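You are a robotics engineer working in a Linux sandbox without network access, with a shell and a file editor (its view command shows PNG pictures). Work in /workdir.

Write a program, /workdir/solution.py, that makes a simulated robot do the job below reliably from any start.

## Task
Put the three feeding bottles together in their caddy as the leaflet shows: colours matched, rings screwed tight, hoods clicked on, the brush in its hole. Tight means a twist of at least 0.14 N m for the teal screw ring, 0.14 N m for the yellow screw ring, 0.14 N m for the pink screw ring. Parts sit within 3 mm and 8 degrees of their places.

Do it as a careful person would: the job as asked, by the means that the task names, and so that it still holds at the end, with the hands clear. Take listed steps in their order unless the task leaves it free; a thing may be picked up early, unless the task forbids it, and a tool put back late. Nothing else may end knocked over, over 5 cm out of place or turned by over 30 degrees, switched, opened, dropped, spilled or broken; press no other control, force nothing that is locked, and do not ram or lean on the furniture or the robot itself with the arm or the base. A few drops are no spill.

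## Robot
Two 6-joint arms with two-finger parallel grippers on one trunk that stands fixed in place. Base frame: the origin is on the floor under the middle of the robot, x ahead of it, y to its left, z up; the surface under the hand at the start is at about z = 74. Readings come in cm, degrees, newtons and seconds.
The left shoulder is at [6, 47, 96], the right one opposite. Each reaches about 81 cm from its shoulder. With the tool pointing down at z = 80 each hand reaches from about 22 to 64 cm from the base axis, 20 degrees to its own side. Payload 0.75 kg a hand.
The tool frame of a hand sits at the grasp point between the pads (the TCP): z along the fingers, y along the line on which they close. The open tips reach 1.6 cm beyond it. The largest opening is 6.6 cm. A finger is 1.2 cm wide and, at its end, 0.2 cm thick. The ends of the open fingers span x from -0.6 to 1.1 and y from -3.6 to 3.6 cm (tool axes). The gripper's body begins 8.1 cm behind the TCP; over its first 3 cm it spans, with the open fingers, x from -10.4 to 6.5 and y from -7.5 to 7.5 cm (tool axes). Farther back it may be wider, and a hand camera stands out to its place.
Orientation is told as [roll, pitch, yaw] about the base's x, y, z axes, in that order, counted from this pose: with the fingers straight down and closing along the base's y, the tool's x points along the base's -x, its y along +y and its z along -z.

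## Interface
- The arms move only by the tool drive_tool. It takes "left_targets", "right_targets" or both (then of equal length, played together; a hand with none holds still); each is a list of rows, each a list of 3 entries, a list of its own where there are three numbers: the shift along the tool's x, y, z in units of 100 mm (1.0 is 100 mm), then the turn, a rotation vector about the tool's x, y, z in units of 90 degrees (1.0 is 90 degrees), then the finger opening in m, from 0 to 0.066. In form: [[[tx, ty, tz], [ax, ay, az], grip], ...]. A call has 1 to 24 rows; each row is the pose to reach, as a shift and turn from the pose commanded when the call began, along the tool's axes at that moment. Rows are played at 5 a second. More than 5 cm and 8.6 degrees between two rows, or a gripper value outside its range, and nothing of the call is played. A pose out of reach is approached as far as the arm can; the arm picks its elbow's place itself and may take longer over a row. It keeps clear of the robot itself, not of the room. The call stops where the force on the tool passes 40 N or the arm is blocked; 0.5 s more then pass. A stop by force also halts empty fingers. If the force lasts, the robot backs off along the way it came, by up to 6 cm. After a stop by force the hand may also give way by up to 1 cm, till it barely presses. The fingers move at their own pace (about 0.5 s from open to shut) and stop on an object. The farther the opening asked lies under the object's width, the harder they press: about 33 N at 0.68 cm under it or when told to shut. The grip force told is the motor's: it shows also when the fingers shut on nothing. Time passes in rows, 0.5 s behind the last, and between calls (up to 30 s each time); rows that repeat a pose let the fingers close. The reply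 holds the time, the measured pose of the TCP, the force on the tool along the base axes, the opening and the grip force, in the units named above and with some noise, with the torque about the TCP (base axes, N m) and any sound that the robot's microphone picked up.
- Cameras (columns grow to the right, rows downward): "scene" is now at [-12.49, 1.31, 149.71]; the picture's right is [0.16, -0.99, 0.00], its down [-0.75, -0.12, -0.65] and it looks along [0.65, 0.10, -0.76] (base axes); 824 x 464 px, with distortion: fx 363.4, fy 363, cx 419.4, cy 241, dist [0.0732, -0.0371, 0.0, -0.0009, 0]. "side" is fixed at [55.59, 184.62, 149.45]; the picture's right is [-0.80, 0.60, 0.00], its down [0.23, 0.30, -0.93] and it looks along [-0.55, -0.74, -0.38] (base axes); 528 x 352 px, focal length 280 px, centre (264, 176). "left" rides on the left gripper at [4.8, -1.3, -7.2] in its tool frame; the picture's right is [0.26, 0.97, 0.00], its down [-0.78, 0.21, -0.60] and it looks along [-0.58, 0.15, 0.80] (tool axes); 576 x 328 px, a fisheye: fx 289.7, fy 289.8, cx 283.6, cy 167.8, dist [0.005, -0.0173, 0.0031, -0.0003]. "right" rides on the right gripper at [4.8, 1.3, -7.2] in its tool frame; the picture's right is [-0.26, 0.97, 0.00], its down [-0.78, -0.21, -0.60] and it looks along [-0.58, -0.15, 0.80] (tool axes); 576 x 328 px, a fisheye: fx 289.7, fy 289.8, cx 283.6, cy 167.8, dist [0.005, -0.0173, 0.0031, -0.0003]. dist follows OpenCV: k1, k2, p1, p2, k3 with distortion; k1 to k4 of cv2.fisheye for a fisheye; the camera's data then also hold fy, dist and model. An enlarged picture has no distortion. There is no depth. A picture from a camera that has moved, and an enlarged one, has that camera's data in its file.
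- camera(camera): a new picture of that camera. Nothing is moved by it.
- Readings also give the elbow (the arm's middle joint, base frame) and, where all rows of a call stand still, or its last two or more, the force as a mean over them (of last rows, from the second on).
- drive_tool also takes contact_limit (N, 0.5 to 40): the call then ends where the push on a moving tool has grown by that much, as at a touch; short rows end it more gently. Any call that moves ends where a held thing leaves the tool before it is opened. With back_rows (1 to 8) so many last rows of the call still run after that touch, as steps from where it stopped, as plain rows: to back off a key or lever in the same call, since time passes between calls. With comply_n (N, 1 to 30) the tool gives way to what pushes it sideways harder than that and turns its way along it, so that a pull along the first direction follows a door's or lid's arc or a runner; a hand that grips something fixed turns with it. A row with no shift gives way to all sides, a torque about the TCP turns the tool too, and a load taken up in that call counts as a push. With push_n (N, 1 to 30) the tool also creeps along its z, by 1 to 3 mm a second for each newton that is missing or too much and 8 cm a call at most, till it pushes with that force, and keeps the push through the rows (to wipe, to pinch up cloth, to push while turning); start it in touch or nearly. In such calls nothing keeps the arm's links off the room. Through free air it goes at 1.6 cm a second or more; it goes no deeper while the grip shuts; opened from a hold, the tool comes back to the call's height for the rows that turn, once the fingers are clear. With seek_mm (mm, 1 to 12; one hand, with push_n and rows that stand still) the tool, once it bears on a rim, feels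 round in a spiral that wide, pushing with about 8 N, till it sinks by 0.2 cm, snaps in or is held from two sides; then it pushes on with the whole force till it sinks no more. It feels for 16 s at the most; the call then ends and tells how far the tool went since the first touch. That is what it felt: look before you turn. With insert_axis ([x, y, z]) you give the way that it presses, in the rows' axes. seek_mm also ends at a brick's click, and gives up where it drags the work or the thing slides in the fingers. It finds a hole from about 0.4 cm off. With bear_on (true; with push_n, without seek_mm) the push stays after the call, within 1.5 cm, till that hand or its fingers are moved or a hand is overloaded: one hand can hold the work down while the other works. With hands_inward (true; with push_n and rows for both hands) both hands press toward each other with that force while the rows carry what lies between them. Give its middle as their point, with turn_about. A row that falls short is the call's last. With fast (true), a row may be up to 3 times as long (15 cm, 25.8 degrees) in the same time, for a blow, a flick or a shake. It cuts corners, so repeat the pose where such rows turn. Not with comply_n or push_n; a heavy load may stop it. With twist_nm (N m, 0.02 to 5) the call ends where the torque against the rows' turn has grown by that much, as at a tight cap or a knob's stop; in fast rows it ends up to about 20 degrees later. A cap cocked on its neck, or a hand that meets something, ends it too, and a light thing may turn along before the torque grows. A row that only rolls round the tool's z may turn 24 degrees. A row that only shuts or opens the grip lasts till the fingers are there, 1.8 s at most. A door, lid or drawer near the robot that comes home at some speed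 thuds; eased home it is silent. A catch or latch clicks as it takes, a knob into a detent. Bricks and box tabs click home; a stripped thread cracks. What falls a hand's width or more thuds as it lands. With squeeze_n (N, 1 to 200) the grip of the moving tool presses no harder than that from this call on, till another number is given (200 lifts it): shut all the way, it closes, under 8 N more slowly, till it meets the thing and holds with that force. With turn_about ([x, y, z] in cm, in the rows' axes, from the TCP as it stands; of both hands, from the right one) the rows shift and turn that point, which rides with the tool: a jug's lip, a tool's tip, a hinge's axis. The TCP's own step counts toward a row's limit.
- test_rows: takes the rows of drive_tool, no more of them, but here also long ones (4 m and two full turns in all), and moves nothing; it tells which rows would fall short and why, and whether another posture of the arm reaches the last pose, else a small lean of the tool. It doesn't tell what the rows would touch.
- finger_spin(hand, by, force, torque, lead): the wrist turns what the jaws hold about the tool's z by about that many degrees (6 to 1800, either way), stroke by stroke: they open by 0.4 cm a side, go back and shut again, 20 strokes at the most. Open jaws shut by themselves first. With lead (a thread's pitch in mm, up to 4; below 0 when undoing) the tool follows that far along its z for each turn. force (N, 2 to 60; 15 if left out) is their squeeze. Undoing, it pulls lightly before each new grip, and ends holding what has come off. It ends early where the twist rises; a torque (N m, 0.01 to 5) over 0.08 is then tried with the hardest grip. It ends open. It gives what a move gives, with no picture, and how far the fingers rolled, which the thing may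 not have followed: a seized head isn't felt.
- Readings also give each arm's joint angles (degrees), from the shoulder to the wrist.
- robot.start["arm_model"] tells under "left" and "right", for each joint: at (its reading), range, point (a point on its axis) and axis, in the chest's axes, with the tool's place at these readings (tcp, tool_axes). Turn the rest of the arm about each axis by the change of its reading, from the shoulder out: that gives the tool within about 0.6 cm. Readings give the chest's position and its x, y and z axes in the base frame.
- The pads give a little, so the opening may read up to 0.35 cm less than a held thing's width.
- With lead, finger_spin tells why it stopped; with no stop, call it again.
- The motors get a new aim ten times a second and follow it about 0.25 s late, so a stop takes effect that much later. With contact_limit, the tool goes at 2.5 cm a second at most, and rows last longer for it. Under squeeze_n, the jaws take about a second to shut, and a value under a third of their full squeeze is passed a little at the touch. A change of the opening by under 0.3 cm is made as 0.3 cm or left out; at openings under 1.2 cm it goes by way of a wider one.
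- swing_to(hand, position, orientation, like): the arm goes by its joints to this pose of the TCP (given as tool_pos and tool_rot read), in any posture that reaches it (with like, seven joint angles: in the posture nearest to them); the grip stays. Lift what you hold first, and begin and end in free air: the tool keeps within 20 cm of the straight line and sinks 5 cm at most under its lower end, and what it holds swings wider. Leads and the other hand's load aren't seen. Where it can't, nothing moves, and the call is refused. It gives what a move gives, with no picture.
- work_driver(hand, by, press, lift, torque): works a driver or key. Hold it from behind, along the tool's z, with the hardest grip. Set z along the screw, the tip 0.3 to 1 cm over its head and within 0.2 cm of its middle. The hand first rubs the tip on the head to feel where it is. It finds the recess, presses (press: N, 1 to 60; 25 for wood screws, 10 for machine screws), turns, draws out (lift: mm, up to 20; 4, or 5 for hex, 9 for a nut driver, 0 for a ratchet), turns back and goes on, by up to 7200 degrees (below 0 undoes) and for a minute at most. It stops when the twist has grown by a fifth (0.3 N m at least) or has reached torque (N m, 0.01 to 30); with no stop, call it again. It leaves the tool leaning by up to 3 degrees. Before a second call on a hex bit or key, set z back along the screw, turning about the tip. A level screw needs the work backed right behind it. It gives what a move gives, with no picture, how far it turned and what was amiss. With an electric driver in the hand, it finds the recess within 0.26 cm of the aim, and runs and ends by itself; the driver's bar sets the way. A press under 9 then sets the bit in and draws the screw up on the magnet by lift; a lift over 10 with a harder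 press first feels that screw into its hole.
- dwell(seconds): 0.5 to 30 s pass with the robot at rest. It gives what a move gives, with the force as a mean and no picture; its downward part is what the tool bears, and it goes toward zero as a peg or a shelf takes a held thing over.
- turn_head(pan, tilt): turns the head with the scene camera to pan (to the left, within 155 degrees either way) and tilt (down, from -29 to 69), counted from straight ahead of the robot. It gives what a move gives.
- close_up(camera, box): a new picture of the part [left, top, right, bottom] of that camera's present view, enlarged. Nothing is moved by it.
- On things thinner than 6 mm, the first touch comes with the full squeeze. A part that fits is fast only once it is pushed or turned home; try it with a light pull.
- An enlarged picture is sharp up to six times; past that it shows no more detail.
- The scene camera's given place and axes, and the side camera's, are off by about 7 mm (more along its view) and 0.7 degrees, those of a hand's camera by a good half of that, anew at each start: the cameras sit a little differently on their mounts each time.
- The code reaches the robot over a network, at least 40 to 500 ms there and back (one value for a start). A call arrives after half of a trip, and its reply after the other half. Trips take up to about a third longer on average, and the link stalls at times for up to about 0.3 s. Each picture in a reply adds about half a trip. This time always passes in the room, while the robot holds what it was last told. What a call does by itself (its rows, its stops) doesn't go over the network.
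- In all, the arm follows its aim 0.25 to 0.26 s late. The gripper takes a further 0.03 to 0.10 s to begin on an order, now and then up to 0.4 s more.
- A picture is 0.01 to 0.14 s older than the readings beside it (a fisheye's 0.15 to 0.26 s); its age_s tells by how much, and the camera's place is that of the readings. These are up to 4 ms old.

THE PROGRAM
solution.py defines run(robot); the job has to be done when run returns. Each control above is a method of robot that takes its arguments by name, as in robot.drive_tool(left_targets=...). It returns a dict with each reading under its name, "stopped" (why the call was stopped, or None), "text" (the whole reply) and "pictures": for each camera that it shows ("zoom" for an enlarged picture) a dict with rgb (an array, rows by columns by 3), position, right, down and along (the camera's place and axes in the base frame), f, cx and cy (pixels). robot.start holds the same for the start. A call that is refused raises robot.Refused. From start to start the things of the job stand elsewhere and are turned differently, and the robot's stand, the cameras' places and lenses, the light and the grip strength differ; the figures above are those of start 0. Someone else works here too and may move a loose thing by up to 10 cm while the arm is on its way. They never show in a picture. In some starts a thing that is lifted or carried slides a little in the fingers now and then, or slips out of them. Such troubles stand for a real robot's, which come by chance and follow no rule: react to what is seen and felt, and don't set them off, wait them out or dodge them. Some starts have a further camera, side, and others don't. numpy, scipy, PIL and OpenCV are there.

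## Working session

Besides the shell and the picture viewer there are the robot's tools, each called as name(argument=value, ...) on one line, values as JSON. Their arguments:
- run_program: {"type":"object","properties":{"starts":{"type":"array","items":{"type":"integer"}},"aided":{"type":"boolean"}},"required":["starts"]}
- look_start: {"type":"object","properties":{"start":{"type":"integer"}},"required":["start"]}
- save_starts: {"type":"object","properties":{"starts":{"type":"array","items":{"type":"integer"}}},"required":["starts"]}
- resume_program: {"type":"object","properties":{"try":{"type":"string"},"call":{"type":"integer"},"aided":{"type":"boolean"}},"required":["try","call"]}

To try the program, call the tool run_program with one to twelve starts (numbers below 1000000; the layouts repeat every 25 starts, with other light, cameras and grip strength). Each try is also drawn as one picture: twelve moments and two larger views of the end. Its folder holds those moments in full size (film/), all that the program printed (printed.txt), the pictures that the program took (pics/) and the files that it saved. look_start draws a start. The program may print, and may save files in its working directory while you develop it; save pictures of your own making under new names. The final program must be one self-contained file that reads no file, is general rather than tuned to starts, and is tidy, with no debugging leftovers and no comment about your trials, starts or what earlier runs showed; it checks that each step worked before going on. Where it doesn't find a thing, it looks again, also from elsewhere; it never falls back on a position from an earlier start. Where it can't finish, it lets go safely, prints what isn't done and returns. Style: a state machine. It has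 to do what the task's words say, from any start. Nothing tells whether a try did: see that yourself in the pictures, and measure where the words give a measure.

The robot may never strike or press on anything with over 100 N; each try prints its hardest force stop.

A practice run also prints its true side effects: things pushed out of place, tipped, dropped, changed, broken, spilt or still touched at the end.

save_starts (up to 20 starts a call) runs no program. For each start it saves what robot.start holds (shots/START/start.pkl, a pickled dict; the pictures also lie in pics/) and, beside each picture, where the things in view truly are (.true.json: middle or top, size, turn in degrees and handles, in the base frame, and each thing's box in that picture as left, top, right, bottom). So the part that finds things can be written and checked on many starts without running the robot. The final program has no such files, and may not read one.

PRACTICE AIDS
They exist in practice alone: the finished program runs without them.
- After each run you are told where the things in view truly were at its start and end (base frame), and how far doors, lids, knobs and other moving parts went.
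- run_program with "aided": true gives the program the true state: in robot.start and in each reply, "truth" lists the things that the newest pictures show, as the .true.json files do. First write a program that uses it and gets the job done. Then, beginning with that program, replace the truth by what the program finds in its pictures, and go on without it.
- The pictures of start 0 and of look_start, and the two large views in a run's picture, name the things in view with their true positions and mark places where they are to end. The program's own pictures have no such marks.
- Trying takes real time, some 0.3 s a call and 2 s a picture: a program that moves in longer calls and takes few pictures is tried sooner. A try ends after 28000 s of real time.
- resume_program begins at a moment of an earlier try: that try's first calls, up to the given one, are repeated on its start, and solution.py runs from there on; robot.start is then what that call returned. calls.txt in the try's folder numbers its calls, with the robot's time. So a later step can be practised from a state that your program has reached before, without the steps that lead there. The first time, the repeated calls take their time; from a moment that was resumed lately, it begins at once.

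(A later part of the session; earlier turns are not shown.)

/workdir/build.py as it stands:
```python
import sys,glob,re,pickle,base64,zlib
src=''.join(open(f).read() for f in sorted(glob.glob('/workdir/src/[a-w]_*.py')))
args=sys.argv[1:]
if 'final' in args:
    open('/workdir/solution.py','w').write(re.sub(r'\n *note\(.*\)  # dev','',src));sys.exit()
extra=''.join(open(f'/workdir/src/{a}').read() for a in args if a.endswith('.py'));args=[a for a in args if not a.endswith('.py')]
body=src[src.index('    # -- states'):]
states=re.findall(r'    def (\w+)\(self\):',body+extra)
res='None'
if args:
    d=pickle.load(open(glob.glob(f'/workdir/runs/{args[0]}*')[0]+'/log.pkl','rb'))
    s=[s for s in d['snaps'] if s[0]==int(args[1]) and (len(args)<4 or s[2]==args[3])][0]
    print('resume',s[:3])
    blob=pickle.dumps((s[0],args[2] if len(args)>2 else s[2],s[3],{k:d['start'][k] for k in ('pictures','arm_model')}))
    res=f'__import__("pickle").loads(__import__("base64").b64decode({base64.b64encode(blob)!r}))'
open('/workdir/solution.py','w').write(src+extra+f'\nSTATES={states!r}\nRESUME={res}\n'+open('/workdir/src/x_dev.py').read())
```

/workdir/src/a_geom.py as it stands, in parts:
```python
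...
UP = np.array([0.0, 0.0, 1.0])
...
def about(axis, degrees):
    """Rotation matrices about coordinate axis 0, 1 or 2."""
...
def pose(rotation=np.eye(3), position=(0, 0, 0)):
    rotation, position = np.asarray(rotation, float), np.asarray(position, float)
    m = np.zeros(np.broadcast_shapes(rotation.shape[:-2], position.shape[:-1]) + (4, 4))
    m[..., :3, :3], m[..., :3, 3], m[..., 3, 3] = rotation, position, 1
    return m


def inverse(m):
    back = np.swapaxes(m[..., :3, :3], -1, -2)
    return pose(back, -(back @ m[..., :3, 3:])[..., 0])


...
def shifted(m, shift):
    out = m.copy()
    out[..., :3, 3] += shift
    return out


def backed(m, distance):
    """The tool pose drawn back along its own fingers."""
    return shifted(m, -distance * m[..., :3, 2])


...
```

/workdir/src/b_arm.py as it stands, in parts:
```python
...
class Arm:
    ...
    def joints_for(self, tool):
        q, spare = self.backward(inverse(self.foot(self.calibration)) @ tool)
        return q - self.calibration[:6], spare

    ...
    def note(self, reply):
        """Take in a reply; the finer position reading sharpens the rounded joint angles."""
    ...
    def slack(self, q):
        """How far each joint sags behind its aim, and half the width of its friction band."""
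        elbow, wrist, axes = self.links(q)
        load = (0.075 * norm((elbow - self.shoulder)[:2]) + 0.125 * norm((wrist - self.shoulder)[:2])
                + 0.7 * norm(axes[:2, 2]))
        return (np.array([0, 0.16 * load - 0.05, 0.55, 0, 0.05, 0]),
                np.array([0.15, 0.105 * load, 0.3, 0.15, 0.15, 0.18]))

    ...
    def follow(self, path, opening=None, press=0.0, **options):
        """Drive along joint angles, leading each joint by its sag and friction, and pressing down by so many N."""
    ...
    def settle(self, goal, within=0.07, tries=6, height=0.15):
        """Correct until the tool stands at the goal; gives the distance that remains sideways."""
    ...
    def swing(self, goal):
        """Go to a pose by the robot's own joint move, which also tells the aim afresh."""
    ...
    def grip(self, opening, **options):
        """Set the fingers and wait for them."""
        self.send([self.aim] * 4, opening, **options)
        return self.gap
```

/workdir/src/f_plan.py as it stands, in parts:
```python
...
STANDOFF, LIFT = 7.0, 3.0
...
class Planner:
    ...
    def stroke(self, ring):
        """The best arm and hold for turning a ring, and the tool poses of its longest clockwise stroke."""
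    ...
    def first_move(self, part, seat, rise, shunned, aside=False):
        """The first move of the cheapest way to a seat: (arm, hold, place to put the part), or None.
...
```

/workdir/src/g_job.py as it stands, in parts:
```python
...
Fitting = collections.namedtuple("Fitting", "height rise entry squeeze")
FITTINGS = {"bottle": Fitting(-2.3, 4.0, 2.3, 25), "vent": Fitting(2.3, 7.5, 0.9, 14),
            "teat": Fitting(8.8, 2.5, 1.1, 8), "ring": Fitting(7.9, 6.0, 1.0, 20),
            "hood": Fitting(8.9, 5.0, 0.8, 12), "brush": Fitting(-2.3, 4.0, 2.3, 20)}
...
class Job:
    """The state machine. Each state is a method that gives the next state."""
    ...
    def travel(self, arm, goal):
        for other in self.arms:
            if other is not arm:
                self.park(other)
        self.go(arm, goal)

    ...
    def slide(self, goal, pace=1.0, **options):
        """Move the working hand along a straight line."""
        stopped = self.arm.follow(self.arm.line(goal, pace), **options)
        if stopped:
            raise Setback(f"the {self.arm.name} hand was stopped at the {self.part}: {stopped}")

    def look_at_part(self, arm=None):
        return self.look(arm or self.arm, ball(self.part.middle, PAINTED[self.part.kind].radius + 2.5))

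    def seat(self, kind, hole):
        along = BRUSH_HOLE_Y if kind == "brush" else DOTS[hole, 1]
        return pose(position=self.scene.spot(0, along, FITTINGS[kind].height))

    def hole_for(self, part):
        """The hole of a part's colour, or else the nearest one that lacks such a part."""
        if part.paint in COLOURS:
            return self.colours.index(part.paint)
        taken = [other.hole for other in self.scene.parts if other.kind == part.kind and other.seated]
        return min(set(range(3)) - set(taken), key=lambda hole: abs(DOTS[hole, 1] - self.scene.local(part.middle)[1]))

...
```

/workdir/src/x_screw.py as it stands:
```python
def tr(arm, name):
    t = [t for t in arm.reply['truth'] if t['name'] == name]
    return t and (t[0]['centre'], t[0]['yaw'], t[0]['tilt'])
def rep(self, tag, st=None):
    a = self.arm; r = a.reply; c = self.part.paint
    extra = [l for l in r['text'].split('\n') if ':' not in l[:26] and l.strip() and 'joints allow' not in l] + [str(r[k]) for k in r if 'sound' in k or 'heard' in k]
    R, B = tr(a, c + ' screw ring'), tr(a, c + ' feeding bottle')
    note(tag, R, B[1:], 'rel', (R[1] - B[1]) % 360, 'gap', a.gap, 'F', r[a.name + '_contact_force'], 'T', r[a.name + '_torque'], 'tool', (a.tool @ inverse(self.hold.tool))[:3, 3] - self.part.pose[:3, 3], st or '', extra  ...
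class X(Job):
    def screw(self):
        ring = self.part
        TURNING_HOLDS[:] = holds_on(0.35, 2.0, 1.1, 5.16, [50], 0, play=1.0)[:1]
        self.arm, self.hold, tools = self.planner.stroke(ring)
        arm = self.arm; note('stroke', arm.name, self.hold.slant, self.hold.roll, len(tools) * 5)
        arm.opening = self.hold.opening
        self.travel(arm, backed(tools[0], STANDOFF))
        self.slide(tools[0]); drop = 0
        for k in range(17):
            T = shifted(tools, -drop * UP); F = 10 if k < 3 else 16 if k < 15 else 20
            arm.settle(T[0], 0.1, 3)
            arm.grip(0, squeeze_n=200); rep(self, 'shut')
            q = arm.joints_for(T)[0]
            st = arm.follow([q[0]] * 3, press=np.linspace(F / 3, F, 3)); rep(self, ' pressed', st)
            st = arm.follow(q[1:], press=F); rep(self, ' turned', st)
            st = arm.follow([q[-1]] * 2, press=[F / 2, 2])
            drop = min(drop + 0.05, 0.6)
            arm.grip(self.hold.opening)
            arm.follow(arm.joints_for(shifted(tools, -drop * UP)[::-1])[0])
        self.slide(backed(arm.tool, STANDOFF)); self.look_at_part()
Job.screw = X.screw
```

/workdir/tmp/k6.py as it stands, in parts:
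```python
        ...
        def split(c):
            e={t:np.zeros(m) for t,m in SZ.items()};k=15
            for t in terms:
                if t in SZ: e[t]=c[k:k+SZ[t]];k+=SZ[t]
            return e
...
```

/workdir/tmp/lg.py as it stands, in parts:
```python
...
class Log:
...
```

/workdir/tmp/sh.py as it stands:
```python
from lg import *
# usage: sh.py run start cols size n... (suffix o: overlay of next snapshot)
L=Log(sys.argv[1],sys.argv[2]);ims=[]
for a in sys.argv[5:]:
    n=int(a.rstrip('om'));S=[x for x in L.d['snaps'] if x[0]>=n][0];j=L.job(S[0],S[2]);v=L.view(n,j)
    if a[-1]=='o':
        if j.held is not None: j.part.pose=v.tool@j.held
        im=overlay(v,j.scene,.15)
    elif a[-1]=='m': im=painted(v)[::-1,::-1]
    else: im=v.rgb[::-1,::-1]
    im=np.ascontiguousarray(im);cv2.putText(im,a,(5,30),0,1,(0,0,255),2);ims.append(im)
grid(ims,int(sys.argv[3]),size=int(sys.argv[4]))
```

```bash
cd /workdir && grep -v STATE runs/014_start0/notes.txt | cut -d' ' -f3- | cut -c1-200
```

```text
stroke left 50 0 60
shut ([48.8, 10.2, 87.3], 73.0, 0) (146.0, 0) rel 287.0 gap 5.0 F [-0.4, 1.1, 1.6] T [0.06, 0.19, -0.2] tool [ 0.12 -0.1   0.09]  
 pressed ([48.7, 10.2, 87.3], 73.0, 0) (146.0, 0) rel 287.0 gap 5.0 F [0.1, -1.8, 12.2] T [-0.18, -0.18, 0.23] tool [ 0.09 -0.07  0.02]  
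 turned ([48.7, 10.2, 87.2], 18.0, 0) (145.0, 0) rel 233.0 gap 5.0 F [-5.9, 2.3, 12.7] T [-0.13, -0.11, 0.2] tool [ 0.17 -0.04 -0.03]  
shut ([48.8, 10.2, 87.3], 18.0, 0) (145.0, 0) rel 233.0 gap 5.03 F [6.0, -3.4, 0.1] T [0.01, 0.07, -0.09] tool [ 0.1   0.08 -0.01]  
 pressed ([48.7, 10.2, 87.2], 17.0, 0) (145.0, 0) rel 232.0 gap 5.03 F [-2.3, 2.4, 11.5] T [-0.17, -0.02, 0.11] tool [ 0.12  0.05 -0.08]  
 turned ([48.7, 10.2, 87.2], -37.0, 0) (144.0, 0) rel 179.0 gap 5.03 F [-6.4, 3.4, 12.1] T [-0.24, -0.03, 0.2] tool [ 0.22  0.06 -0.12]  
shut ([48.7, 10.3, 87.2], -38.0, 0) (144.0, 0) rel 178.0 gap 4.96 F [6.2, -2.7, 1.1] T [-0.02, 0.04, -0.09] tool [ 0.01  0.04 -0.05]  
 pressed ([48.6, 10.3, 87.2], -38.0, 0) (144.0, 0) rel 178.0 gap 4.96 F [-1.2, 0.7, 12.0] T [-0.3, -0.15, 0.18] tool [ 0.02  0.08 -0.13]  
 turned ([48.7, 10.3, 87.1], -92.0, 0) (143.0, 0) rel 125.0 gap 4.96 F [-6.3, 1.8, 12.8] T [-0.2, 0.02, 0.19] tool [ 0.16  0.04 -0.16]  
shut ([48.7, 10.3, 87.1], -92.0, 0) (144.0, 0) rel 124.0 gap 5.03 F [7.6, -4.5, 0.6] T [0.03, 0.04, -0.1] tool [ 0.04  0.   -0.12]  
 pressed ([48.6, 10.3, 87.1], -92.0, 0) (144.0, 0) rel 124.0 gap 5.03 F [0.0, -0.4, 19.2] T [-0.29, -0.01, 0.05] tool [ 0.05  0.06 -0.19]  
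 turned ([48.7, 10.3, 87.1], -146.0, 0) (143.0, 0) rel 71.0 gap 5.03 F [-7.7, 3.1, 19.0] T [-0.22, 0.05, 0.18] tool [ 0.15  0.03 -0.22]  
shut ([48.7, 10.3, 87.1], -147.0, 0) (143.0, 0) rel 70.0 gap 4.96 F [5.5, -2.9, -0.6] T [-0.08, 0.17, -0.14] tool [ 0.06  0.05 -0.1 ]  
 pressed ([48.7, 10.3, 87.1], -148.0, 0) (143.0, 0) rel 69.0 gap 4.96 F [-2.2, 0.7, 17.8] T [0.0, -0.05, 0.13] tool [ 0.08  0.07 -0.19]  
 turned ([48.7, 10.3, 87.0], 158.0, 0) (142.0, 0) rel 16.0 gap 4.96 F [-6.7, 3.3, 19.4] T [-0.24, 0.07, 0.23] tool [ 0.17  0.08 -0.23]  
shut ([48.6, 10.4, 87.1], 157.0, 0) (141.0, 0) rel 16.0 gap 5.03 F [5.7, -3.5, -0.1] T [-0.02, 0.03, -0.11] tool [ 0.02  0.08 -0.16]  
 pressed ([48.7, 10.4, 87.0], 157.0, 0) (141.0, 0) rel 16.0 gap 5.03 F [-1.8, 1.5, 17.7] T [-0.24, -0.03, 0.21] tool [ 0.12  0.05 -0.25]  
 turned ([48.7, 10.4, 87.0], 103.0, 0) (141.0, 0) rel 322.0 gap 5.03 F [-7.2, 3.4, 19.7] T [-0.22, 0.09, 0.18] tool [ 0.16  0.07 -0.31]  
shut ([48.6, 10.4, 87.0], 102.0, 0) (141.0, 0) rel 321.0 gap 5.0 F [6.8, -5.0, -0.2] T [0.01, -0.03, -0.06] tool [ 0.04  0.09 -0.2 ]  
 pressed ([48.7, 10.4, 87.0], 102.0, 0) (141.0, 0) rel 321.0 gap 5.0 F [-1.7, 0.3, 18.5] T [-0.01, 0.12, -0.01] tool [ 0.1   0.06 -0.28]  
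 turned ([48.7, 10.4, 86.9], 48.0, 0) (140.0, 0) rel 268.0 gap 4.96 F [-6.5, 2.8, 19.0] T [-0.13, 0.07, 0.21] tool [ 0.16  0.04 -0.33]  
shut ([48.6, 10.4, 87.0], 47.0, 0) (139.0, 0) rel 268.0 gap 5.0 F [5.8, -4.2, 0.9] T [0.04, -0.08, 0.1] tool [ 0.03  0.03 -0.23]  
 pressed ([48.6, 10.4, 86.9], 46.0, 0) (139.0, 0) rel 267.0 gap 5.0 F [-2.2, -0.2, 17.4] T [-0.11, 0.05, -0.04] tool [ 0.06  0.04 -0.32]  
 turned ([48.7, 10.4, 86.9], -8.0, 0) (139.0, 0) rel 213.0 gap 5.03 F [-7.9, 4.0, 20.0] T [-0.15, 0.07, 0.24] tool [ 0.1  -0.02 -0.37]  
shut ([48.7, 10.4, 86.9], -8.0, 0) (138.0, 0) rel 214.0 gap 5.0 F [7.3, -3.2, 0.6] T [-0.02, 0.08, -0.05] tool [ 0.06  0.05 -0.35]  
 pressed ([48.5, 10.4, 86.9], -8.0, 1) (139.0, 1) rel 213.0 gap 5.0 F [6.2, -3.4, 9.8] T [-0.28, 0.14, -0.22] tool [-0.06  0.11 -0.39]  
 turned ([48.7, 10.4, 86.8], -63.0, 0) (138.0, 0) rel 159.0 gap 5.0 F [-6.8, 3.2, 19.9] T [-0.17, 0.02, 0.22] tool [ 0.12  0.05 -0.49]  
shut ([48.5, 10.4, 86.9], -64.0, 0) (138.0, 0) rel 158.0 gap 5.0 F [4.3, -2.1, -0.6] T [-0.19, 0.08, -0.1] tool [-0.09  0.06 -0.36]  
 pressed ([48.7, 10.3, 86.8], -63.0, 0) (138.0, 0) rel 159.0 gap 5.0 F [-4.1, 2.2, 19.0] T [-0.36, 0.27, -0.16] tool [ 0.13  0.03 -0.42]  
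 turned ([48.7, 10.3, 86.8], -118.0, 0) (137.0, 0) rel 105.0 gap 5.0 F [-6.9, 2.4, 19.8] T [-0.17, 0.1, 0.24] tool [ 0.14  0.03 -0.46]  
shut ([48.6, 10.3, 86.9], -119.0, 0) (137.0, 0) rel 104.0 gap 5.03 F [5.6, -3.4, -0.2] T [0.03, 0.0, -0.06] tool [ 0.04 -0.08 -0.35]  
 pressed ([48.6, 10.3, 86.8], -119.0, 0) (137.0, 0) rel 104.0 gap 5.03 F [1.1, -0.3, 19.5] T [-0.11, 0.08, 0.03] tool [ 0.03 -0.02 -0.45]  
 turned ([48.7, 10.3, 86.8], -173.0, 0) (136.0, 0) rel 51.0 gap 5.03 F [-6.4, 2.9, 20.0] T [-0.15, 0.1, 0.18] tool [ 0.07 -0.04 -0.53]  
shut ([48.6, 10.3, 86.8], -174.0, 0) (136.0, 0) rel 50.0 gap 4.96 F [3.8, -1.6, 0.2] T [-0.06, 0.01, -0.01] tool [ 0.    0.04 -0.43]  
 pressed ([48.6, 10.4, 86.8], -174.0, 0) (136.0, 0) rel 50.0 gap 4.96 F [0.2, -0.9, 18.8] T [-0.28, -0.03, 0.1] tool [ 0.02  0.09 -0.51]  
 turned ([48.7, 10.3, 86.7], 131.0, 0) (135.0, 0) rel 356.0 gap 4.96 F [-6.8, 4.1, 20.9] T [-0.14, 0.07, 0.22] tool [ 0.13  0.03 -0.56]  
shut ([48.6, 10.3, 86.8], 131.0, 0) (136.0, 0) rel 355.0 gap 5.03 F [6.0, -4.6, 0.3] T [-0.03, 0.1, -0.08] tool [ 0.03  0.01 -0.54]  
 pressed ([48.6, 10.4, 86.7], 131.0, 0) (136.0, 0) rel 355.0 gap 5.03 F [1.2, -0.7, 19.2] T [-0.16, 0.03, 0.12] tool [ 0.04  0.04 -0.61]  
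 turned ([48.7, 10.3, 86.7], 77.0, 0) (135.0, 0) rel 302.0 gap 5.03 F [-6.6, 3.9, 18.7] T [-0.25, 0.07, 0.3] tool [ 0.14 -0.03 -0.67]  
shut ([48.6, 10.3, 86.7], 76.0, 0) (134.0, 0) rel 302.0 gap 4.96 F [3.7, -1.8, 0.4] T [-0.04, 0.04, -0.03] tool [-0.    0.   -0.48]  
 pressed ([48.6, 10.3, 86.7], 76.0, 0) (134.0, 0) rel 302.0 gap 4.96 F [-2.6, 0.8, 18.3] T [-0.29, -0.02, 0.1] tool [-0.    0.04 -0.56]  
 turned ([48.7, 10.3, 86.7], 22.0, 0) (90.0, 0) rel 292.0 gap 4.96 F [-6.1, 3.9, 20.3] T [-0.31, 0.04, 0.36] tool [ 0.2   0.06 -0.58]  
shut ([48.7, 10.3, 86.7], 21.0, 0) (89.0, 0) rel 292.0 gap 5.03 F [6.6, -3.1, -0.1] T [0.0, 0.04, -0.15] tool [ 0.08  0.03 -0.5 ]  
 pressed ([48.7, 10.3, 86.7], 21.0, 0) (89.0, 0) rel 292.0 gap 5.03 F [2.7, -0.4, 20.5] T [-0.14, 0.27, -0.3] tool [ 0.09  0.02 -0.6 ]  
 turned ([48.8, 10.4, 86.7], -33.0, 0) (35.0, 0) rel 292.0 gap 5.03 F [-6.3, 2.9, 19.6] T [-0.32, 0.09, 0.35] tool [ 0.21  0.05 -0.6 ]  
shut ([48.7, 10.4, 86.7], -34.0, 0) (34.0, 0) rel 292.0 gap 4.96 F [6.8, -4.3, 0.0] T [-0.01, 0.05, -0.14] tool [ 0.1   0.06 -0.55]  
 pressed ([48.6, 10.4, 86.7], -34.0, 0) (34.0, 0) rel 292.0 gap 4.96 F [-1.4, 1.9, 22.5] T [-0.41, 0.3, -0.16] tool [ 0.09  0.08 -0.64]  
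 turned ([48.7, 10.3, 86.7], -88.0, 0) (-20.0, 0) rel 292.0 gap 4.96 F [-9.5, 4.2, 23.1] T [-0.35, 0.1, 0.46] tool [ 0.2   0.03 -0.66]  
shut ([48.7, 10.4, 86.7], -89.0, 0) (-21.0, 0) rel 292.0 gap 5.03 F [5.0, -3.7, -0.3] T [0.06, -0.05, 0.07] tool [ 0.07  0.02 -0.54]  
 pressed ([48.6, 10.4, 86.7], -89.0, 0) (-21.0, 0) rel 292.0 gap 5.03 F [1.2, -0.2, 22.5] T [-0.3, 0.16, -0.21] tool [ 0.05  0.06 -0.67]  
 turned ([48.8, 10.4, 86.7], -141.0, 0) (-73.0, 0) rel 292.0 gap 5.0 F [-7.8, 3.9, 23.3] T [-0.29, 0.05, 0.41] tool [ 0.19  0.04 -0.77]  
```

```bash
cd /workdir && python3 - <<'EOF'
p='src/x_screw.py';s=open(p).read()
s=s[:s.index('def rep')]+'''def rep(self, tag, st=None):
    a = self.arm; r = a.reply; c = self.part.paint
    extra = [l for l in r['text'].split('\\n') if ':' not in l[:26] and l.strip() and 'joints allow' not in l] + [str(r[k]) for k in r if 'sound' in k or 'heard' in k]
    R, B = tr(a, c + ' screw ring'), tr(a, c + ' feeding bottle')
    note(tag, R[0][2], R[1], B[2], 'rel', (R[1] - B[1]) % 360, 'Fz', r[a.name + '_contact_force'][2], 'Tz', r[a.name + '_torque'][2], 'defl', a.aim + a.slack(a.q)[0] - a.q, st or '')
class X(Job):
    def screw(self):
        ring = self.part
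        ring.pose = shifted(self.seat('ring', ring.hole), -0.6 * UP)
        self.arm, self.hold, tools = self.planner.stroke(ring)
        arm = self.arm; note('stroke', arm.name, self.hold.slant, self.hold.roll, len(tools) * 5)
        arm.opening = self.hold.opening
        self.travel(arm, backed(tools[0], STANDOFF))
        self.slide(tools[0]); tools = tools[:10]
        q = arm.joints_for(tools)[0]
        for F, tw in [(f, None) for f in (3, 6, 9, 12, 15, 18, 21, 24)] + [(15, 0.1), (15, 0.14), (15, 0.18), (21, .18), (21, 0.22), (21, 0.26)]:
            arm.settle(tools[0], 0.1, 3)
            arm.grip(0, squeeze_n=200)
            st = arm.follow([q[0]] * 3, press=np.linspace(F / 3, F, 3))
            if tw:
                st = arm.follow(q[1:], press=F, twist_nm=tw); rep(self, f'turned {F} {tw}', st)
            else:
                for k in (1, 4, 7):
                    st = arm.follow(q[k:k + 3], press=F); rep(self, f'turned {F}', st)
            if not st: arm.follow([q[-1]] * 2, press=[F / 2, 2])
            arm.grip(self.hold.opening)
            if st: arm.swing(tools[0])
            else: arm.follow(q[::-1])
        self.slide(backed(arm.tool, STANDOFF)); self.look_at_part()
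Job.screw = X.screw
'''
open(p,'w').write(s)
EOF
python3 build.py x_screw.py 012_start0 601 screw end
```

```text
resume (601, 1144.8, 'end')
```

resume_program(try="012_start0", call=601, aided=true)

```text
start 0: the program ran to its end; ended at 1320 s after 114 calls; force stops 0; side effects: none; picture: runs/015_start0/film.png
truly, at the start (base frame, cm): teal feeding bottle middle [40.5, 35.3, 80.4], turned 12.0 degrees; vent tube middle [32.1, 26.1, 76.3], turned -54.0 degrees; bottle teat middle [27.5, 2.9, 77.0], turned 100.0 degrees; yellow feeding bottle middle [57.8, 29.1, 80.4], turned -167.0 degrees; vent tube middle [56.0, 38.3, 77.7], turned -57.0 degrees; bottle teat middle [33.8, 34.8, 77.0], turned -97.0 degrees; pink feeding bottle middle [46.3, 20.1, 80.4], turned 60.0 degrees; vent tube middle [59.6, 8.9, 75.7], turned 51.0 degrees; bottle teat middle [39.0, -1.7, 77.0], turned 107.0 degrees; teat brush middle [33.5, -13.0, 80.9], turned -90.0 degrees; teal screw ring middle [49.7, -21.0, 76.3], turned 115.0 degrees; teal teat hood middle [42.5, -31.8, 77.1], turned -55.0 degrees; yellow screw ring middle [28.1, -20.2, 76.3], turned 105.0 degrees; yellow teat hood middle [49.4, -41.9, 76.1], turned 116.0 degrees; pink screw ring middle [39.6, -23.1, 76.3], turned -112.0 degrees; pink teat hood middle [56.7, -32.9, 77.1], turned 59.0 degrees
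truly, at the end (base frame, cm): teal feeding bottle middle [48.7, 10.3, 81.1], turned 152.0 degrees; vent tube middle [48.6, 1.7, 84.0], turned 55.0 degrees; bottle teat middle [48.8, 10.2, 88.8], turned -94.0 degrees; yellow feeding bottle middle [48.6, 1.7, 81.1], turned 154.0 degrees; vent tube middle [48.7, -6.7, 84.0], turned 13.0 degrees; bottle teat middle [48.7, -6.6, 88.8], turned -38.0 degrees; pink feeding bottle middle [48.7, -6.7, 81.1], turned 41.0 degrees; vent tube middle [48.8, 10.2, 84.0], turned -5.0 degrees; bottle teat middle [48.6, 2.7, 89.3], turned 112.0 degrees; teat brush middle [33.5, -13.0, 80.9], turned -90.0 degrees; teal screw ring middle [48.7, 10.3, 86.7], turned 78.0 degrees; teal teat hood middle [42.5, -31.8, 77.1], turned -56.0 degrees; yellow screw ring middle [28.1, -20.2, 76.3], turned 105.0 degrees; yellow teat hood middle [49.4, -41.9, 76.1], turned 116.0 degrees; pink screw ring middle [39.6, -23.1, 76.3], turned -113.0 degrees; pink teat hood middle [56.7, -32.9, 77.1], turned 59.0 degrees
calls 715 time 1320 cpu 1 views 1
```

```bash
cd /workdir && grep -v STATE runs/015_start0/notes.txt | cut -d' ' -f3- | cut -c1-260
```

```text
stroke left 0 0 125
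turned 3 86.7 -58.0 0 rel 304.0 Fz 5.1 Tz 0.1 defl [-0.08  1.46 -0.21 -0.19  0.34 -0.81] 
turned 3 86.7 -73.0 0 rel 304.0 Fz 3.8 Tz 0.08 defl [ 0.22  1.17  0.34 -0.08  0.03 -0.64] 
turned 3 86.7 -88.0 0 rel 304.0 Fz 5.5 Tz 0.06 defl [ 0.25  1.08  0.47  0.1  -0.13 -0.56] 
turned 6 86.7 -102.0 0 rel 304.0 Fz 11.3 Tz 0.2 defl [ 0.07  1.6   0.56  0.02 -0.08 -1.11] 
turned 6 86.7 -117.0 0 rel 304.0 Fz 7.5 Tz 0.1 defl [ 0.32  1.92 -0.1  -0.09  0.49 -0.94] 
turned 6 86.7 -133.0 0 rel 303.0 Fz 8.8 Tz 0.12 defl [ 0.21  1.71  0.32 -0.08  0.27 -0.96] 
turned 9 86.7 -147.0 0 rel 304.0 Fz 10.8 Tz 0.11 defl [-0.12  1.99  0.56 -0.25  0.19 -1.01] 
turned 9 86.7 -163.0 0 rel 303.0 Fz 10.6 Tz 0.15 defl [-0.12  1.84  0.87 -0.23 -0.09 -0.74] 
turned 9 86.7 -177.0 0 rel 304.0 Fz 11.2 Tz 0.11 defl [-0.14  2.05  0.48 -0.23  0.12 -1.06] 
turned 12 86.7 168.0 0 rel 302.0 Fz 13.9 Tz 0.16 defl [-0.12  2.23  1.1  -0.12  0.03 -1.11] 
turned 12 86.7 153.0 0 rel 302.0 Fz 15.6 Tz 0.16 defl [-0.05  2.24  1.08 -0.21 -0.05 -1.14] 
turned 12 86.7 138.0 0 rel 302.0 Fz 14.8 Tz 0.17 defl [ 0.22  2.31  0.95 -0.22 -0.02 -1.16] 
turned 15 86.7 123.0 0 rel 301.0 Fz 16.9 Tz 0.18 defl [-0.14  2.59  1.07  0.01  0.03 -1.11] 
turned 15 86.7 109.0 0 rel 301.0 Fz 17.3 Tz 0.2 defl [-0.1   2.73  0.78 -0.07  0.21 -1.14] 
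turned 15 86.7 94.0 0 rel 298.0 Fz 15.7 Tz 0.14 defl [ 0.16  2.8   0.65 -0.08  0.35 -1.06] 
turned 18 86.7 79.0 0 rel 296.0 Fz 21.1 Tz 0.27 defl [-0.13  3.15  1.15 -0.06  0.26 -1.71] 
turned 18 86.7 64.0 0 rel 295.0 Fz 23.2 Tz 0.16 defl [-0.14  2.94  1.52 -0.15 -0.08 -1.34] 
turned 18 86.7 49.0 0 rel 295.0 Fz 20.7 Tz 0.2 defl [-0.15  3.12  1.18 -0.15  0.09 -1.26] 
turned 21 86.7 35.0 0 rel 295.0 Fz 20.3 Tz 0.28 defl [ 0.2   3.66  0.82 -0.12  0.58 -1.61] 
turned 21 86.7 20.0 0 rel 295.0 Fz 21.8 Tz 0.27 defl [ 0.17  3.57  0.98 -0.02  0.48 -1.64] 
turned 21 86.7 5.0 0 rel 295.0 Fz 21.0 Tz 0.21 defl [ 0.19  3.44  1.21 -0.01  0.28 -1.56] 
turned 24 86.7 -6.0 0 rel 292.0 Fz 22.5 Tz 0.22 defl [ 0.27  3.66  1.45 -0.1   0.28 -1.71] 
turned 24 86.7 -21.0 0 rel 292.0 Fz 22.6 Tz 0.3 defl [ 0.29  3.73  1.32 -0.08  0.41 -1.84] 
turned 24 86.7 -36.0 0 rel 292.0 Fz 21.4 Tz 0.26 defl [ 0.23  3.66  1.46  0.01  0.24 -1.96] 
turned 15 0.1 86.7 -81.0 0 rel 292.0 Fz 16.3 Tz 0.19 defl [ 0.13  2.71  0.74 -0.18  0.35 -1.36] 
turned 15 0.14 86.7 -110.0 0 rel 292.0 Fz 1.8 Tz 0.0 defl [0. 0. 0. 0. 0. 0.] stopped in row 7 (left hand): the torque grew by the amount asked; the commanded pose is now the measured one
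turned 15 0.18 86.7 -153.0 0 rel 292.0 Fz 17.1 Tz 0.22 defl [-0.01  2.64  1.28 -0.16 -0.04 -1.46] 
turned 21 0.18 86.7 163.0 0 rel 292.0 Fz 2.0 Tz -0.03 defl [0. 0. 0. 0. 0. 0.] stopped in row 9 (left hand): the torque grew by the amount asked; the commanded pose is now the measured one
turned 21 0.22 86.7 123.0 0 rel 287.0 Fz 2.8 Tz -0.02 defl [0. 0. 0. 0. 0. 0.] stopped in row 9 (left hand): the torque grew by the amount asked; the commanded pose is now the measured one
turned 21 0.26 86.7 80.0 0 rel 287.0 Fz 21.9 Tz 0.24 defl [-0.13  3.45  1.29  0.14  0.16 -1.86] 
```

```bash
cd /workdir && python3 - <<'EOF'
p='src/x_screw.py';s=open(p).read()
s=s[:s.index('def rep')]+'''def rep(self, tag, st=None):
    a = self.arm; r = a.reply; c = self.part.paint
    extra = [l for l in r['text'].split('\\n') if not l.startswith(('left_', 'right_', 'time', 'chest', 'head')) and l.strip() and 'joints allow' not in l] + [k for k in r if 'sound' in k or 'heard' in k]
    note(tag, tr(a, {'hood': c + ' teat hood', 'brush': 'teat brush', 'teat': 'bottle teat'}[self.part.kind]), 'gap', a.gap, r[a.name + '_grasp_force'], 'F', r[a.name + '_contact_force'], 'at', (a.tool @ inverse(self.hold.tool))[:3, 3] - self.place[:3, 3], st or '', extra or '')
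FITTINGS['hood'] = Fitting(9.35, 5.0, 0.8, 12); FITTINGS['teat'] = Fitting(8.8, 2.5, 1.1, 2.5); FITTINGS['ring'] = Fitting(7.35, 2.5, 1.1, 2.5)
TODO = ['teal hood', 'orange brush', 'tan teat']
class X(Job):
    def choose(self):
        if not TODO: return None
        name = TODO.pop(0)
        part = [p for p in self.scene.parts if str(p) == name and (p.kind != 'teat' or p.hole == 1)][0]
        if part.kind == 'teat':
            part.seated = False; part.pose = pose(about(0, -15), part.pose[:3, 3] + [0, .5, .5])
        hole = self.hole_for(part); seat = self.seat(part.kind, hole)
        self.part, (self.arm, self.hold, self.place) = part, self.planner.first_move(part, seat, FITTINGS[part.kind].rise, [])
        self.hole = hole if self.place is seat else None
        if self.hole is None: TODO.insert(0, name)
        note("move", part, self.arm.name, self.hold.slant, self.hold.roll, self.hold.width, "hole", self.hole, self.place[:3, 3])
        return self.inspect
    def release(self):
        rep(self, 'down')
        if self.part.kind == 'hood' and self.hole is not None:
            q = self.arm.q.copy()
            for F in (4, 8, 12, 16, 20, 24):
                st = self.arm.follow([q] * 2, press=F); rep(self, f'press {F}', st)
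            self.arm.follow([self.arm.q] * 2, press=[10, 0])
        return _release(self)
_release = Job.release
Job.choose = X.choose; Job.release = X.release
'''
open(p,'w').write(s)
EOF
python3 build.py x_screw.py 015_start0 715 choose end
```

```text
resume (715, 1320.1, 'end')
```

resume_program(try="015_start0", call=715, aided=true)

```text
start 0: the program ran to its end; ended at 1445 s after 77 calls; force stops 0; side effects: none; picture: runs/016_start0/film.png
truly, at the start (base frame, cm): teal feeding bottle middle [40.5, 35.3, 80.4], turned 12.0 degrees; vent tube middle [32.1, 26.1, 76.3], turned -54.0 degrees; bottle teat middle [27.5, 2.9, 77.0], turned 100.0 degrees; yellow feeding bottle middle [57.8, 29.1, 80.4], turned -167.0 degrees; vent tube middle [56.0, 38.3, 77.7], turned -57.0 degrees; bottle teat middle [33.8, 34.8, 77.0], turned -97.0 degrees; pink feeding bottle middle [46.3, 20.1, 80.4], turned 60.0 degrees; vent tube middle [59.6, 8.9, 75.7], turned 51.0 degrees; bottle teat middle [39.0, -1.7, 77.0], turned 107.0 degrees; teat brush middle [33.5, -13.0, 80.9], turned -90.0 degrees; teal screw ring middle [49.7, -21.0, 76.3], turned 115.0 degrees; teal teat hood middle [42.5, -31.8, 77.1], turned -55.0 degrees; yellow screw ring middle [28.1, -20.2, 76.3], turned 105.0 degrees; yellow teat hood middle [49.4, -41.9, 76.1], turned 116.0 degrees; pink screw ring middle [39.6, -23.1, 76.3], turned -112.0 degrees; pink teat hood middle [56.7, -32.9, 77.1], turned 59.0 degrees
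truly, at the end (base frame, cm): teal feeding bottle middle [48.6, 10.3, 81.1], turned 153.0 degrees; vent tube middle [48.6, 1.7, 84.0], turned 56.0 degrees; bottle teat middle [48.6, 10.3, 88.8], turned -93.0 degrees; yellow feeding bottle middle [48.6, 1.7, 81.1], turned 154.0 degrees; vent tube middle [48.7, -6.7, 84.0], turned 13.0 degrees; bottle teat middle [48.7, -6.6, 88.8], turned -38.0 degrees; pink feeding bottle middle [48.7, -6.7, 81.1], turned 41.0 degrees; vent tube middle [48.7, 10.2, 84.0], turned -4.0 degrees; bottle teat middle [48.6, 1.8, 88.8], turned 112.0 degrees; teat brush middle [50.1, -14.9, 82.8], turned -136.0 degrees; teal screw ring middle [48.6, 10.3, 86.7], turned 80.0 degrees; teal teat hood middle [48.6, 10.3, 89.6], turned -167.0 degrees; yellow screw ring middle [28.1, -20.2, 76.3], turned 105.0 degrees; yellow teat hood middle [49.4, -41.9, 76.1], turned 116.0 degrees; pink screw ring middle [39.6, -23.1, 76.3], turned -113.0 degrees; pink teat hood middle [56.7, -32.9, 77.1], turned 59.0 degrees
Traceback (most recent call last):
  File "solution.py", line 1739, in run
    try: job.run()
         ~~~~~~~^^
  File "solution.py", line 1628, in run
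    state = state()
  File "solution.py", line 1720, in g
    try: return f(self)
                ~^^^^^^
  File "solution.py", line 1559, in inspect
    raise Setback(f"the {part} is not where it was")
<run_path>.Setback: the tan teat is not where it was

calls 792 time 1445 cpu 2 views 13
```

```bash
cd /workdir && grep -v STATE runs/016_start0/notes.txt | cut -c1-260
```

```text
[715 0s] move teal hood right 45 0 5.1 hole 0 [48.2  10.51 87.42]
[720 1333s] follow teal hood [ 42.42 -31.78  75.2 ] [-0.01  0.02  1.  ] moved [ 0.11 -0.26 -0.  ] share 0.74 cover 0.92 sight 1.00
[723 1338s] follow teal hood [ 42.4  -31.69  75.19] [-0.01  0.01  1.  ] moved [-0.02  0.07 -0.01] share 0.73 cover 0.92 sight 1.00
[726 1341s] follow teal hood [ 42.4  -31.7   75.18] [-0.01  0.02  1.  ] moved [-0.    0.01 -0.01] share 0.68 cover 0.73 sight 1.00
[732 1349s] gripped 5.03 of 5.1 miss 0.14 [0.26 0.07 0.38]
[735 1351s] in hand [1.5  0.09 2.37] [-0.7  -0.02 -0.71] moved [-0.01  0.09  0.07] 1.1 share 0.66 cover 0.96 gap 5.03
[739 1363s] in hand [1.49 0.1  2.33] [-0.7  -0.01 -0.71] moved [-0.01  0.01 -0.04] 0.5 share 0.67 cover 0.96 gap 5.03
[742 1368s] lowered, miss 0.02 [ 0.13  0.03 -0.  ] [-5.6, -6.5, 3.3]
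[742 1368s] down ([48.6, 10.2, 89.6], -165.0, 1) gap 5.03 9.4 F [-5.6, -6.5, 3.3] at [0.14 0.05 0.  ]  
[743 1369s] press 4 ([48.6, 10.2, 89.6], -165.0, 1) gap 5.03 9.8 F [1.1, 1.2, 7.1] at [ 0.14  0.03 -0.03]  
[744 1370s] press 8 ([48.6, 10.2, 89.5], -165.0, 1) gap 5.03 9.6 F [2.1, 3.7, 11.9] at [ 0.11  0.03 -0.08]  
[745 1371s] press 12 ([48.5, 10.0, 89.6], -165.0, 1) gap 5.03 9.5 F [0.2, -0.9, 6.5] at [-0.03 -0.2  -0.06]  
[746 1372s] press 16 ([48.5, 10.1, 89.5], -165.0, 1) gap 5.07 10.7 F [-1.7, -3.5, 17.6] at [-0.07 -0.24 -0.67]  
[747 1373s] press 20 ([48.3, 9.9, 89.6], -165.0, 2) gap 5.03 9.9 F [7.7, 10.1, 15.0] at [-0.31 -0.47 -0.72]  
[748 1374s] press 24 ([48.2, 9.8, 89.6], -164.0, 2) gap 5.03 10.3 F [2.1, 2.9, 17.2] at [-0.41 -0.6  -0.82]  
[753 1380s] follow teal hood [48.39 10.76 87.42] [0.04 0.03 1.  ] moved [ 0.13  0.28 -0.01] share 0.72 cover 0.55 sight 0.95
[753 1380s] rests [0.14 0.05 0.  ] 0.4135682218163778
[753 1380s] move orange brush right 45 0 1.2 hole 2 [ 48.34 -13.09  75.77]
[757 1389s] follow orange brush [ 32.83 -12.32  75.07] [ 0.   -0.01  1.  ] moved [-0.38  0.46  0.14] share 0.68 cover 0.87 sight 0.89
[760 1395s] follow orange brush [ 33.31 -12.9   75.21] [-0.01 -0.    1.  ] moved [ 0.45 -0.55  0.14] share 0.57 cover 0.88 sight 0.88
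[763 1398s] follow orange brush [ 33.3  -12.91  75.29] [-0. -0.  1.] moved [ 0.   -0.    0.08] share 0.55 cover 0.88 sight 0.89
[769 1406s] gripped 1.07 of 1.2 miss 0.06 [ 0.08 -0.01 -0.02]
[772 1408s] in hand [4.   0.13 4.2 ] [-0.74 -0.01 -0.67] moved [ 0.14  0.13 -0.02] 3.3 share 0.51 cover 0.94 gap 1.07
[775 1415s] in hand [3.99 0.11 4.27] [-0.75 -0.01 -0.66] moved [-0.01 -0.02  0.07] 0.7 share 0.53 cover 0.91 gap 1.07
[782 1424s] lowered, miss 0.02 [ 0.69 -0.5   1.57] [-4.8, -5.3, 19.4]
[782 1424s] down ([49.7, -14.2, 83.6], -142.0, 15) gap 1.07 19.4 F [-4.8, -5.3, 19.4] at [ 0.64 -0.36  1.59]  
[786 1428s] follow orange brush [ 49.26 -13.96  77.15] [ 0.04 -0.03  1.  ] moved [ 0.38 -0.54 -0.21] share 0.46 cover 0.71 sight 0.89
[786 1428s] rests [ 0.93 -0.87  1.38] 2.7498339804766165
[786 1428s] move tan teat left 25 0 2.96 hole 1 [48.25  2.01 86.87]
[792 1445s] follow tan teat [47.65  1.98 87.44] [-0.04  0.35  0.93] moved [-0.68 -0.34  0.01] share 0.18 cover 0.52 sight 1.00
[792 1445s] SETBACK the tan teat is not where it was
```

```bash
cd /workdir/tmp && export OMP_NUM_THREADS=1 OPENBLAS_NUM_THREADS=1 && python3 - <<'EOF'
from lg import *
for run in (9,11,12,13,14,15,16):
  L=Log(run,0)
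  for n,c in L.calls.items():
    ex=[l for l in c[3]['text'].split('\n') if not l.startswith(('left_','right_','time','chest','head')) and l.strip() and 'joints allow' not in l and 'times;' not in l]
    if ex: print(run,n,ex)
for n in list(range(739,754))+list(range(769,787)):
    t=[t for t in L.calls[n][3]['truth'] if t['name']==('teal teat hood' if n<760 else 'teat brush')][0];print(n,L.calls[n][1],t['centre'],t['tilt'],t['foot_top_z'],L.calls[n][3].get('right_tool_pos'))
EOF
python3 sh.py 16 0 4 380 726 735o 739o 753 753o 757 760 763 772o 775o 786 792
```

```text
9 297 ["left hand out of reach, approached as far as the arm can: row 17 (row 17: the arm would meet the robot's body; short by 0.4 cm and 3.0 degrees)"]
13 643 ['stopped in row 9 (left hand): the held thing left the tool; the commanded pose is now the measured one']
15 681 ['stopped in row 7 (left hand): the torque grew by the amount asked; the commanded pose is now the measured one']
15 696 ['stopped in row 9 (left hand): the torque grew by the amount asked; the commanded pose is now the measured one']
15 703 ['stopped in row 9 (left hand): the torque grew by the amount asked; the commanded pose is now the measured one']
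739 close_up [48.6, 10.3, 94.9] 2 [92.7, 97.1] None
740 drive_tool [48.5, 10.2, 90.9] 1 [88.7, 93.0] [47.93, 10.32, 91.28]
741 drive_tool [48.7, 10.2, 89.6] 2 [87.4, 91.8] [48.04, 10.36, 90.0]
742 dwell [48.6, 10.2, 89.6] 1 [87.4, 91.8] [48.03, 10.35, 89.99]
743 drive_tool [48.6, 10.2, 89.6] 1 [87.4, 91.7] [48.03, 10.33, 89.96]
744 drive_tool [48.6, 10.2, 89.5] 1 [87.4, 91.7] [48.01, 10.33, 89.91]
745 drive_tool [48.5, 10.0, 89.6] 1 [87.4, 91.7] [47.9, 10.12, 89.94]
746 drive_tool [48.5, 10.1, 89.5] 1 [87.4, 91.7] [47.87, 10.12, 89.34]
747 drive_tool [48.3, 9.9, 89.6] 2 [87.4, 91.8] [47.66, 9.9, 89.29]
748 drive_tool [48.2, 9.8, 89.6] 2 [87.4, 91.9] [47.57, 9.79, 89.19]
749 drive_tool [48.2, 9.8, 89.9] 2 [87.6, 92.1] [47.57, 9.78, 89.43]
750 drive_tool [48.6, 10.3, 89.6] 0 [87.5, 91.7] [47.65, 9.89, 89.69]
751 drive_tool [48.6, 10.3, 89.6] 0 [87.5, 91.7] [45.25, 5.92, 94.93]
752 dwell [48.6, 10.3, 89.6] 0 [87.5, 91.7] [45.24, 5.89, 94.92]
753 close_up [48.6, 10.3, 89.6] 0 [87.5, 91.7] None
769 drive_tool [33.5, -13.0, 80.9] 0 [75.0, 86.8] [33.61, -13.05, 80.58]
770 drive_tool [33.7, -12.9, 84.0] 1 [78.1, 89.9] [33.76, -13.01, 83.7]
771 dwell [33.7, -12.9, 84.1] 1 [78.2, 90.0] [33.79, -13.0, 83.74]
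772 close_up [33.7, -12.9, 84.1] 1 [78.2, 90.0] None
773 drive_tool [49.0, -13.4, 85.3] 4 [79.4, 91.3] [48.71, -13.36, 84.74]
774 dwell [49.0, -13.4, 85.4] 4 [79.4, 91.3] [48.73, -13.35, 84.77]
775 close_up [49.0, -13.3, 85.4] 4 [79.4, 91.3] None
776 drive_tool [48.9, -13.4, 85.4] 5 [79.4, 91.4] [48.63, -13.46, 84.77]
777 drive_tool [48.9, -13.5, 84.2] 5 [78.2, 90.1] [48.65, -13.53, 83.57]
778 drive_tool [49.0, -13.5, 84.3] 5 [78.3, 90.3] [48.66, -13.56, 83.72]
779 drive_tool [48.7, -13.5, 84.3] 5 [78.3, 90.2] [48.43, -13.49, 83.65]
780 drive_tool [48.8, -13.5, 84.1] 5 [78.2, 90.1] [48.52, -13.47, 83.54]
781 drive_tool [49.7, -14.2, 83.6] 15 [77.7, 89.6] [49.19, -13.98, 82.42]
782 dwell [49.7, -14.2, 83.6] 15 [77.7, 89.6] [49.19, -13.97, 82.41]
783 drive_tool [50.1, -14.9, 82.8] 23 [77.0, 88.6] [48.61, -13.54, 80.63]
784 drive_tool [50.1, -14.9, 82.8] 23 [77.0, 88.6] [52.1, -17.73, 85.14]
785 dwell [50.1, -14.9, 82.8] 23 [77.0, 88.6] [52.12, -17.73, 85.16]
786 close_up [50.1, -14.9, 82.8] 23 [77.0, 88.6] None
```

View /workdir/tmp/a.png

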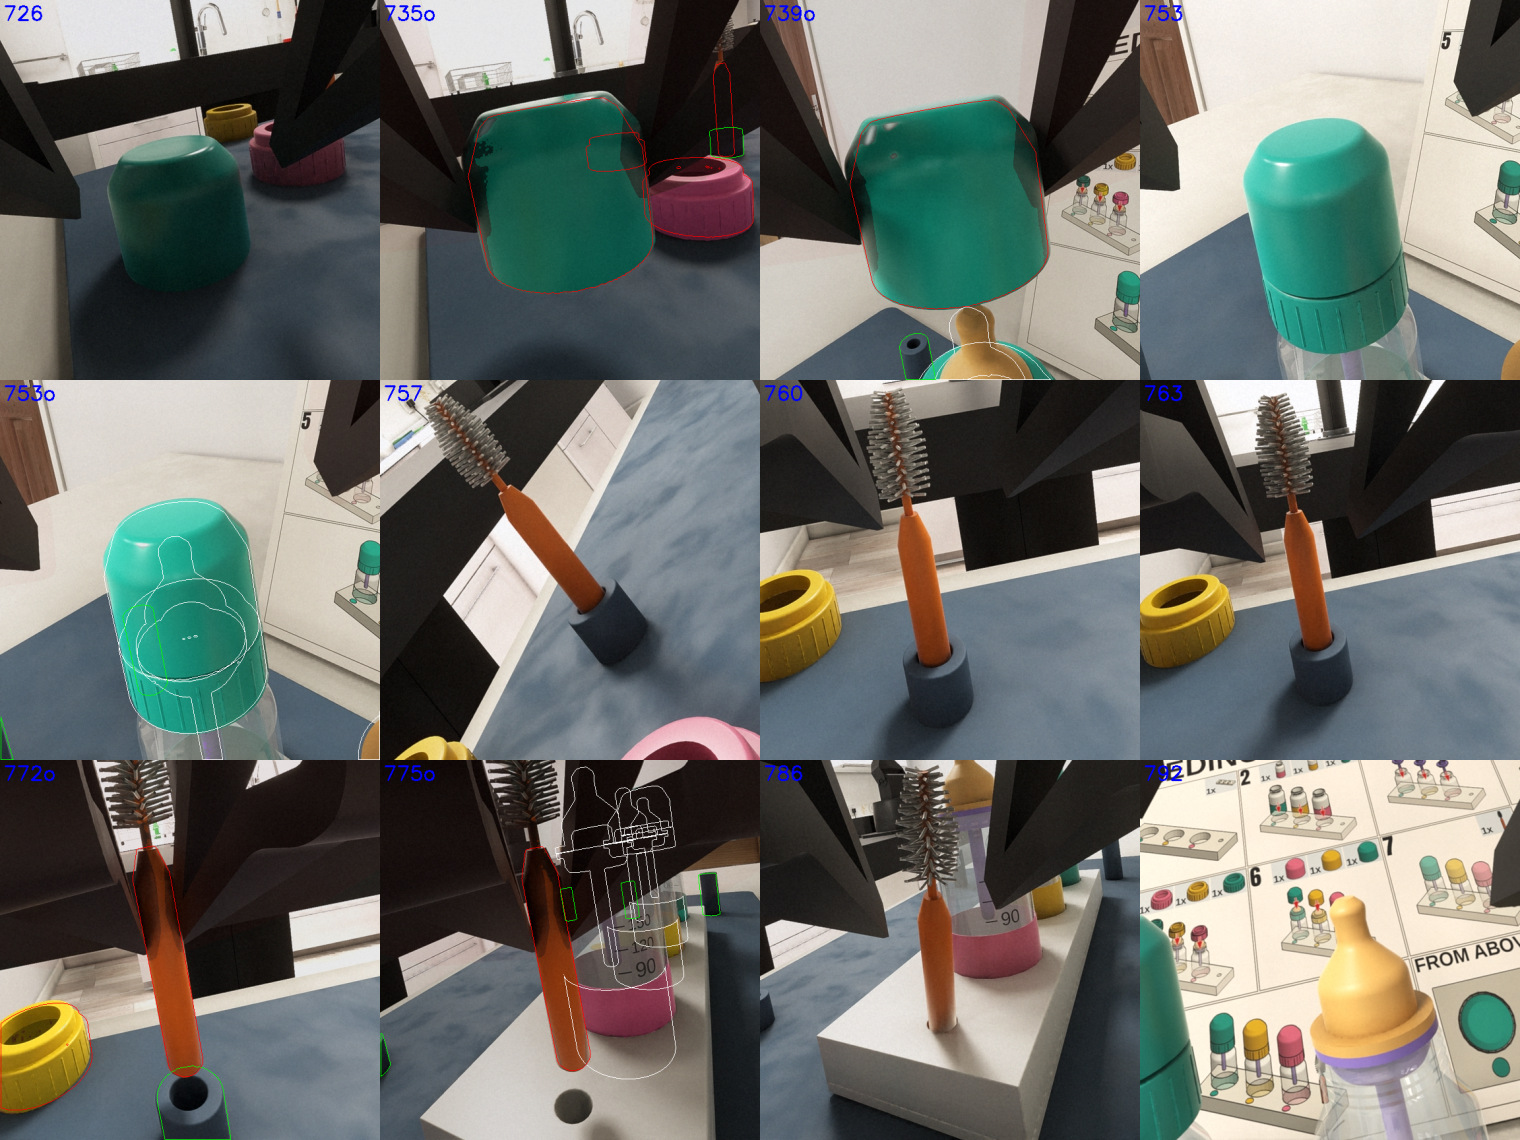

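```bash
cd /workdir && python3 - <<'EOF'
p='src/x_screw.py';s=open(p).read()
s=s[:s.index('TODO =')]+'''class X(Job):
    def choose(self): return None
    def release(self):
        self.arm.grip(0, squeeze_n=200)
        rep(self, 'down')
        q = self.arm.q.copy()
        for F in (4, 8, 12, 15, 18, 21, 24, 27, 30):
            st = self.arm.follow([q] * 2, press=F); rep(self, f'press {F}', st)
        self.arm.follow([q] * 2, press=[10, 0]); rep(self, 'eased')
        self.arm.grip(0, squeeze_n=3); rep(self, 'light')
        self.arm.follow([q] * 3, press=[-2, -4, -6]); rep(self, 'pull')
        self.arm.follow([q] * 3, press=[-2, 0, 2]); rep(self, 'back')
        return _release(self)
_release = Job.release
Job.choose = X.choose; Job.release = X.release
'''
open(p,'w').write(s)
EOF
python3 build.py x_screw.py 016_start0 742 release release
```

```text
resume (742, 1367.8, 'release')
```

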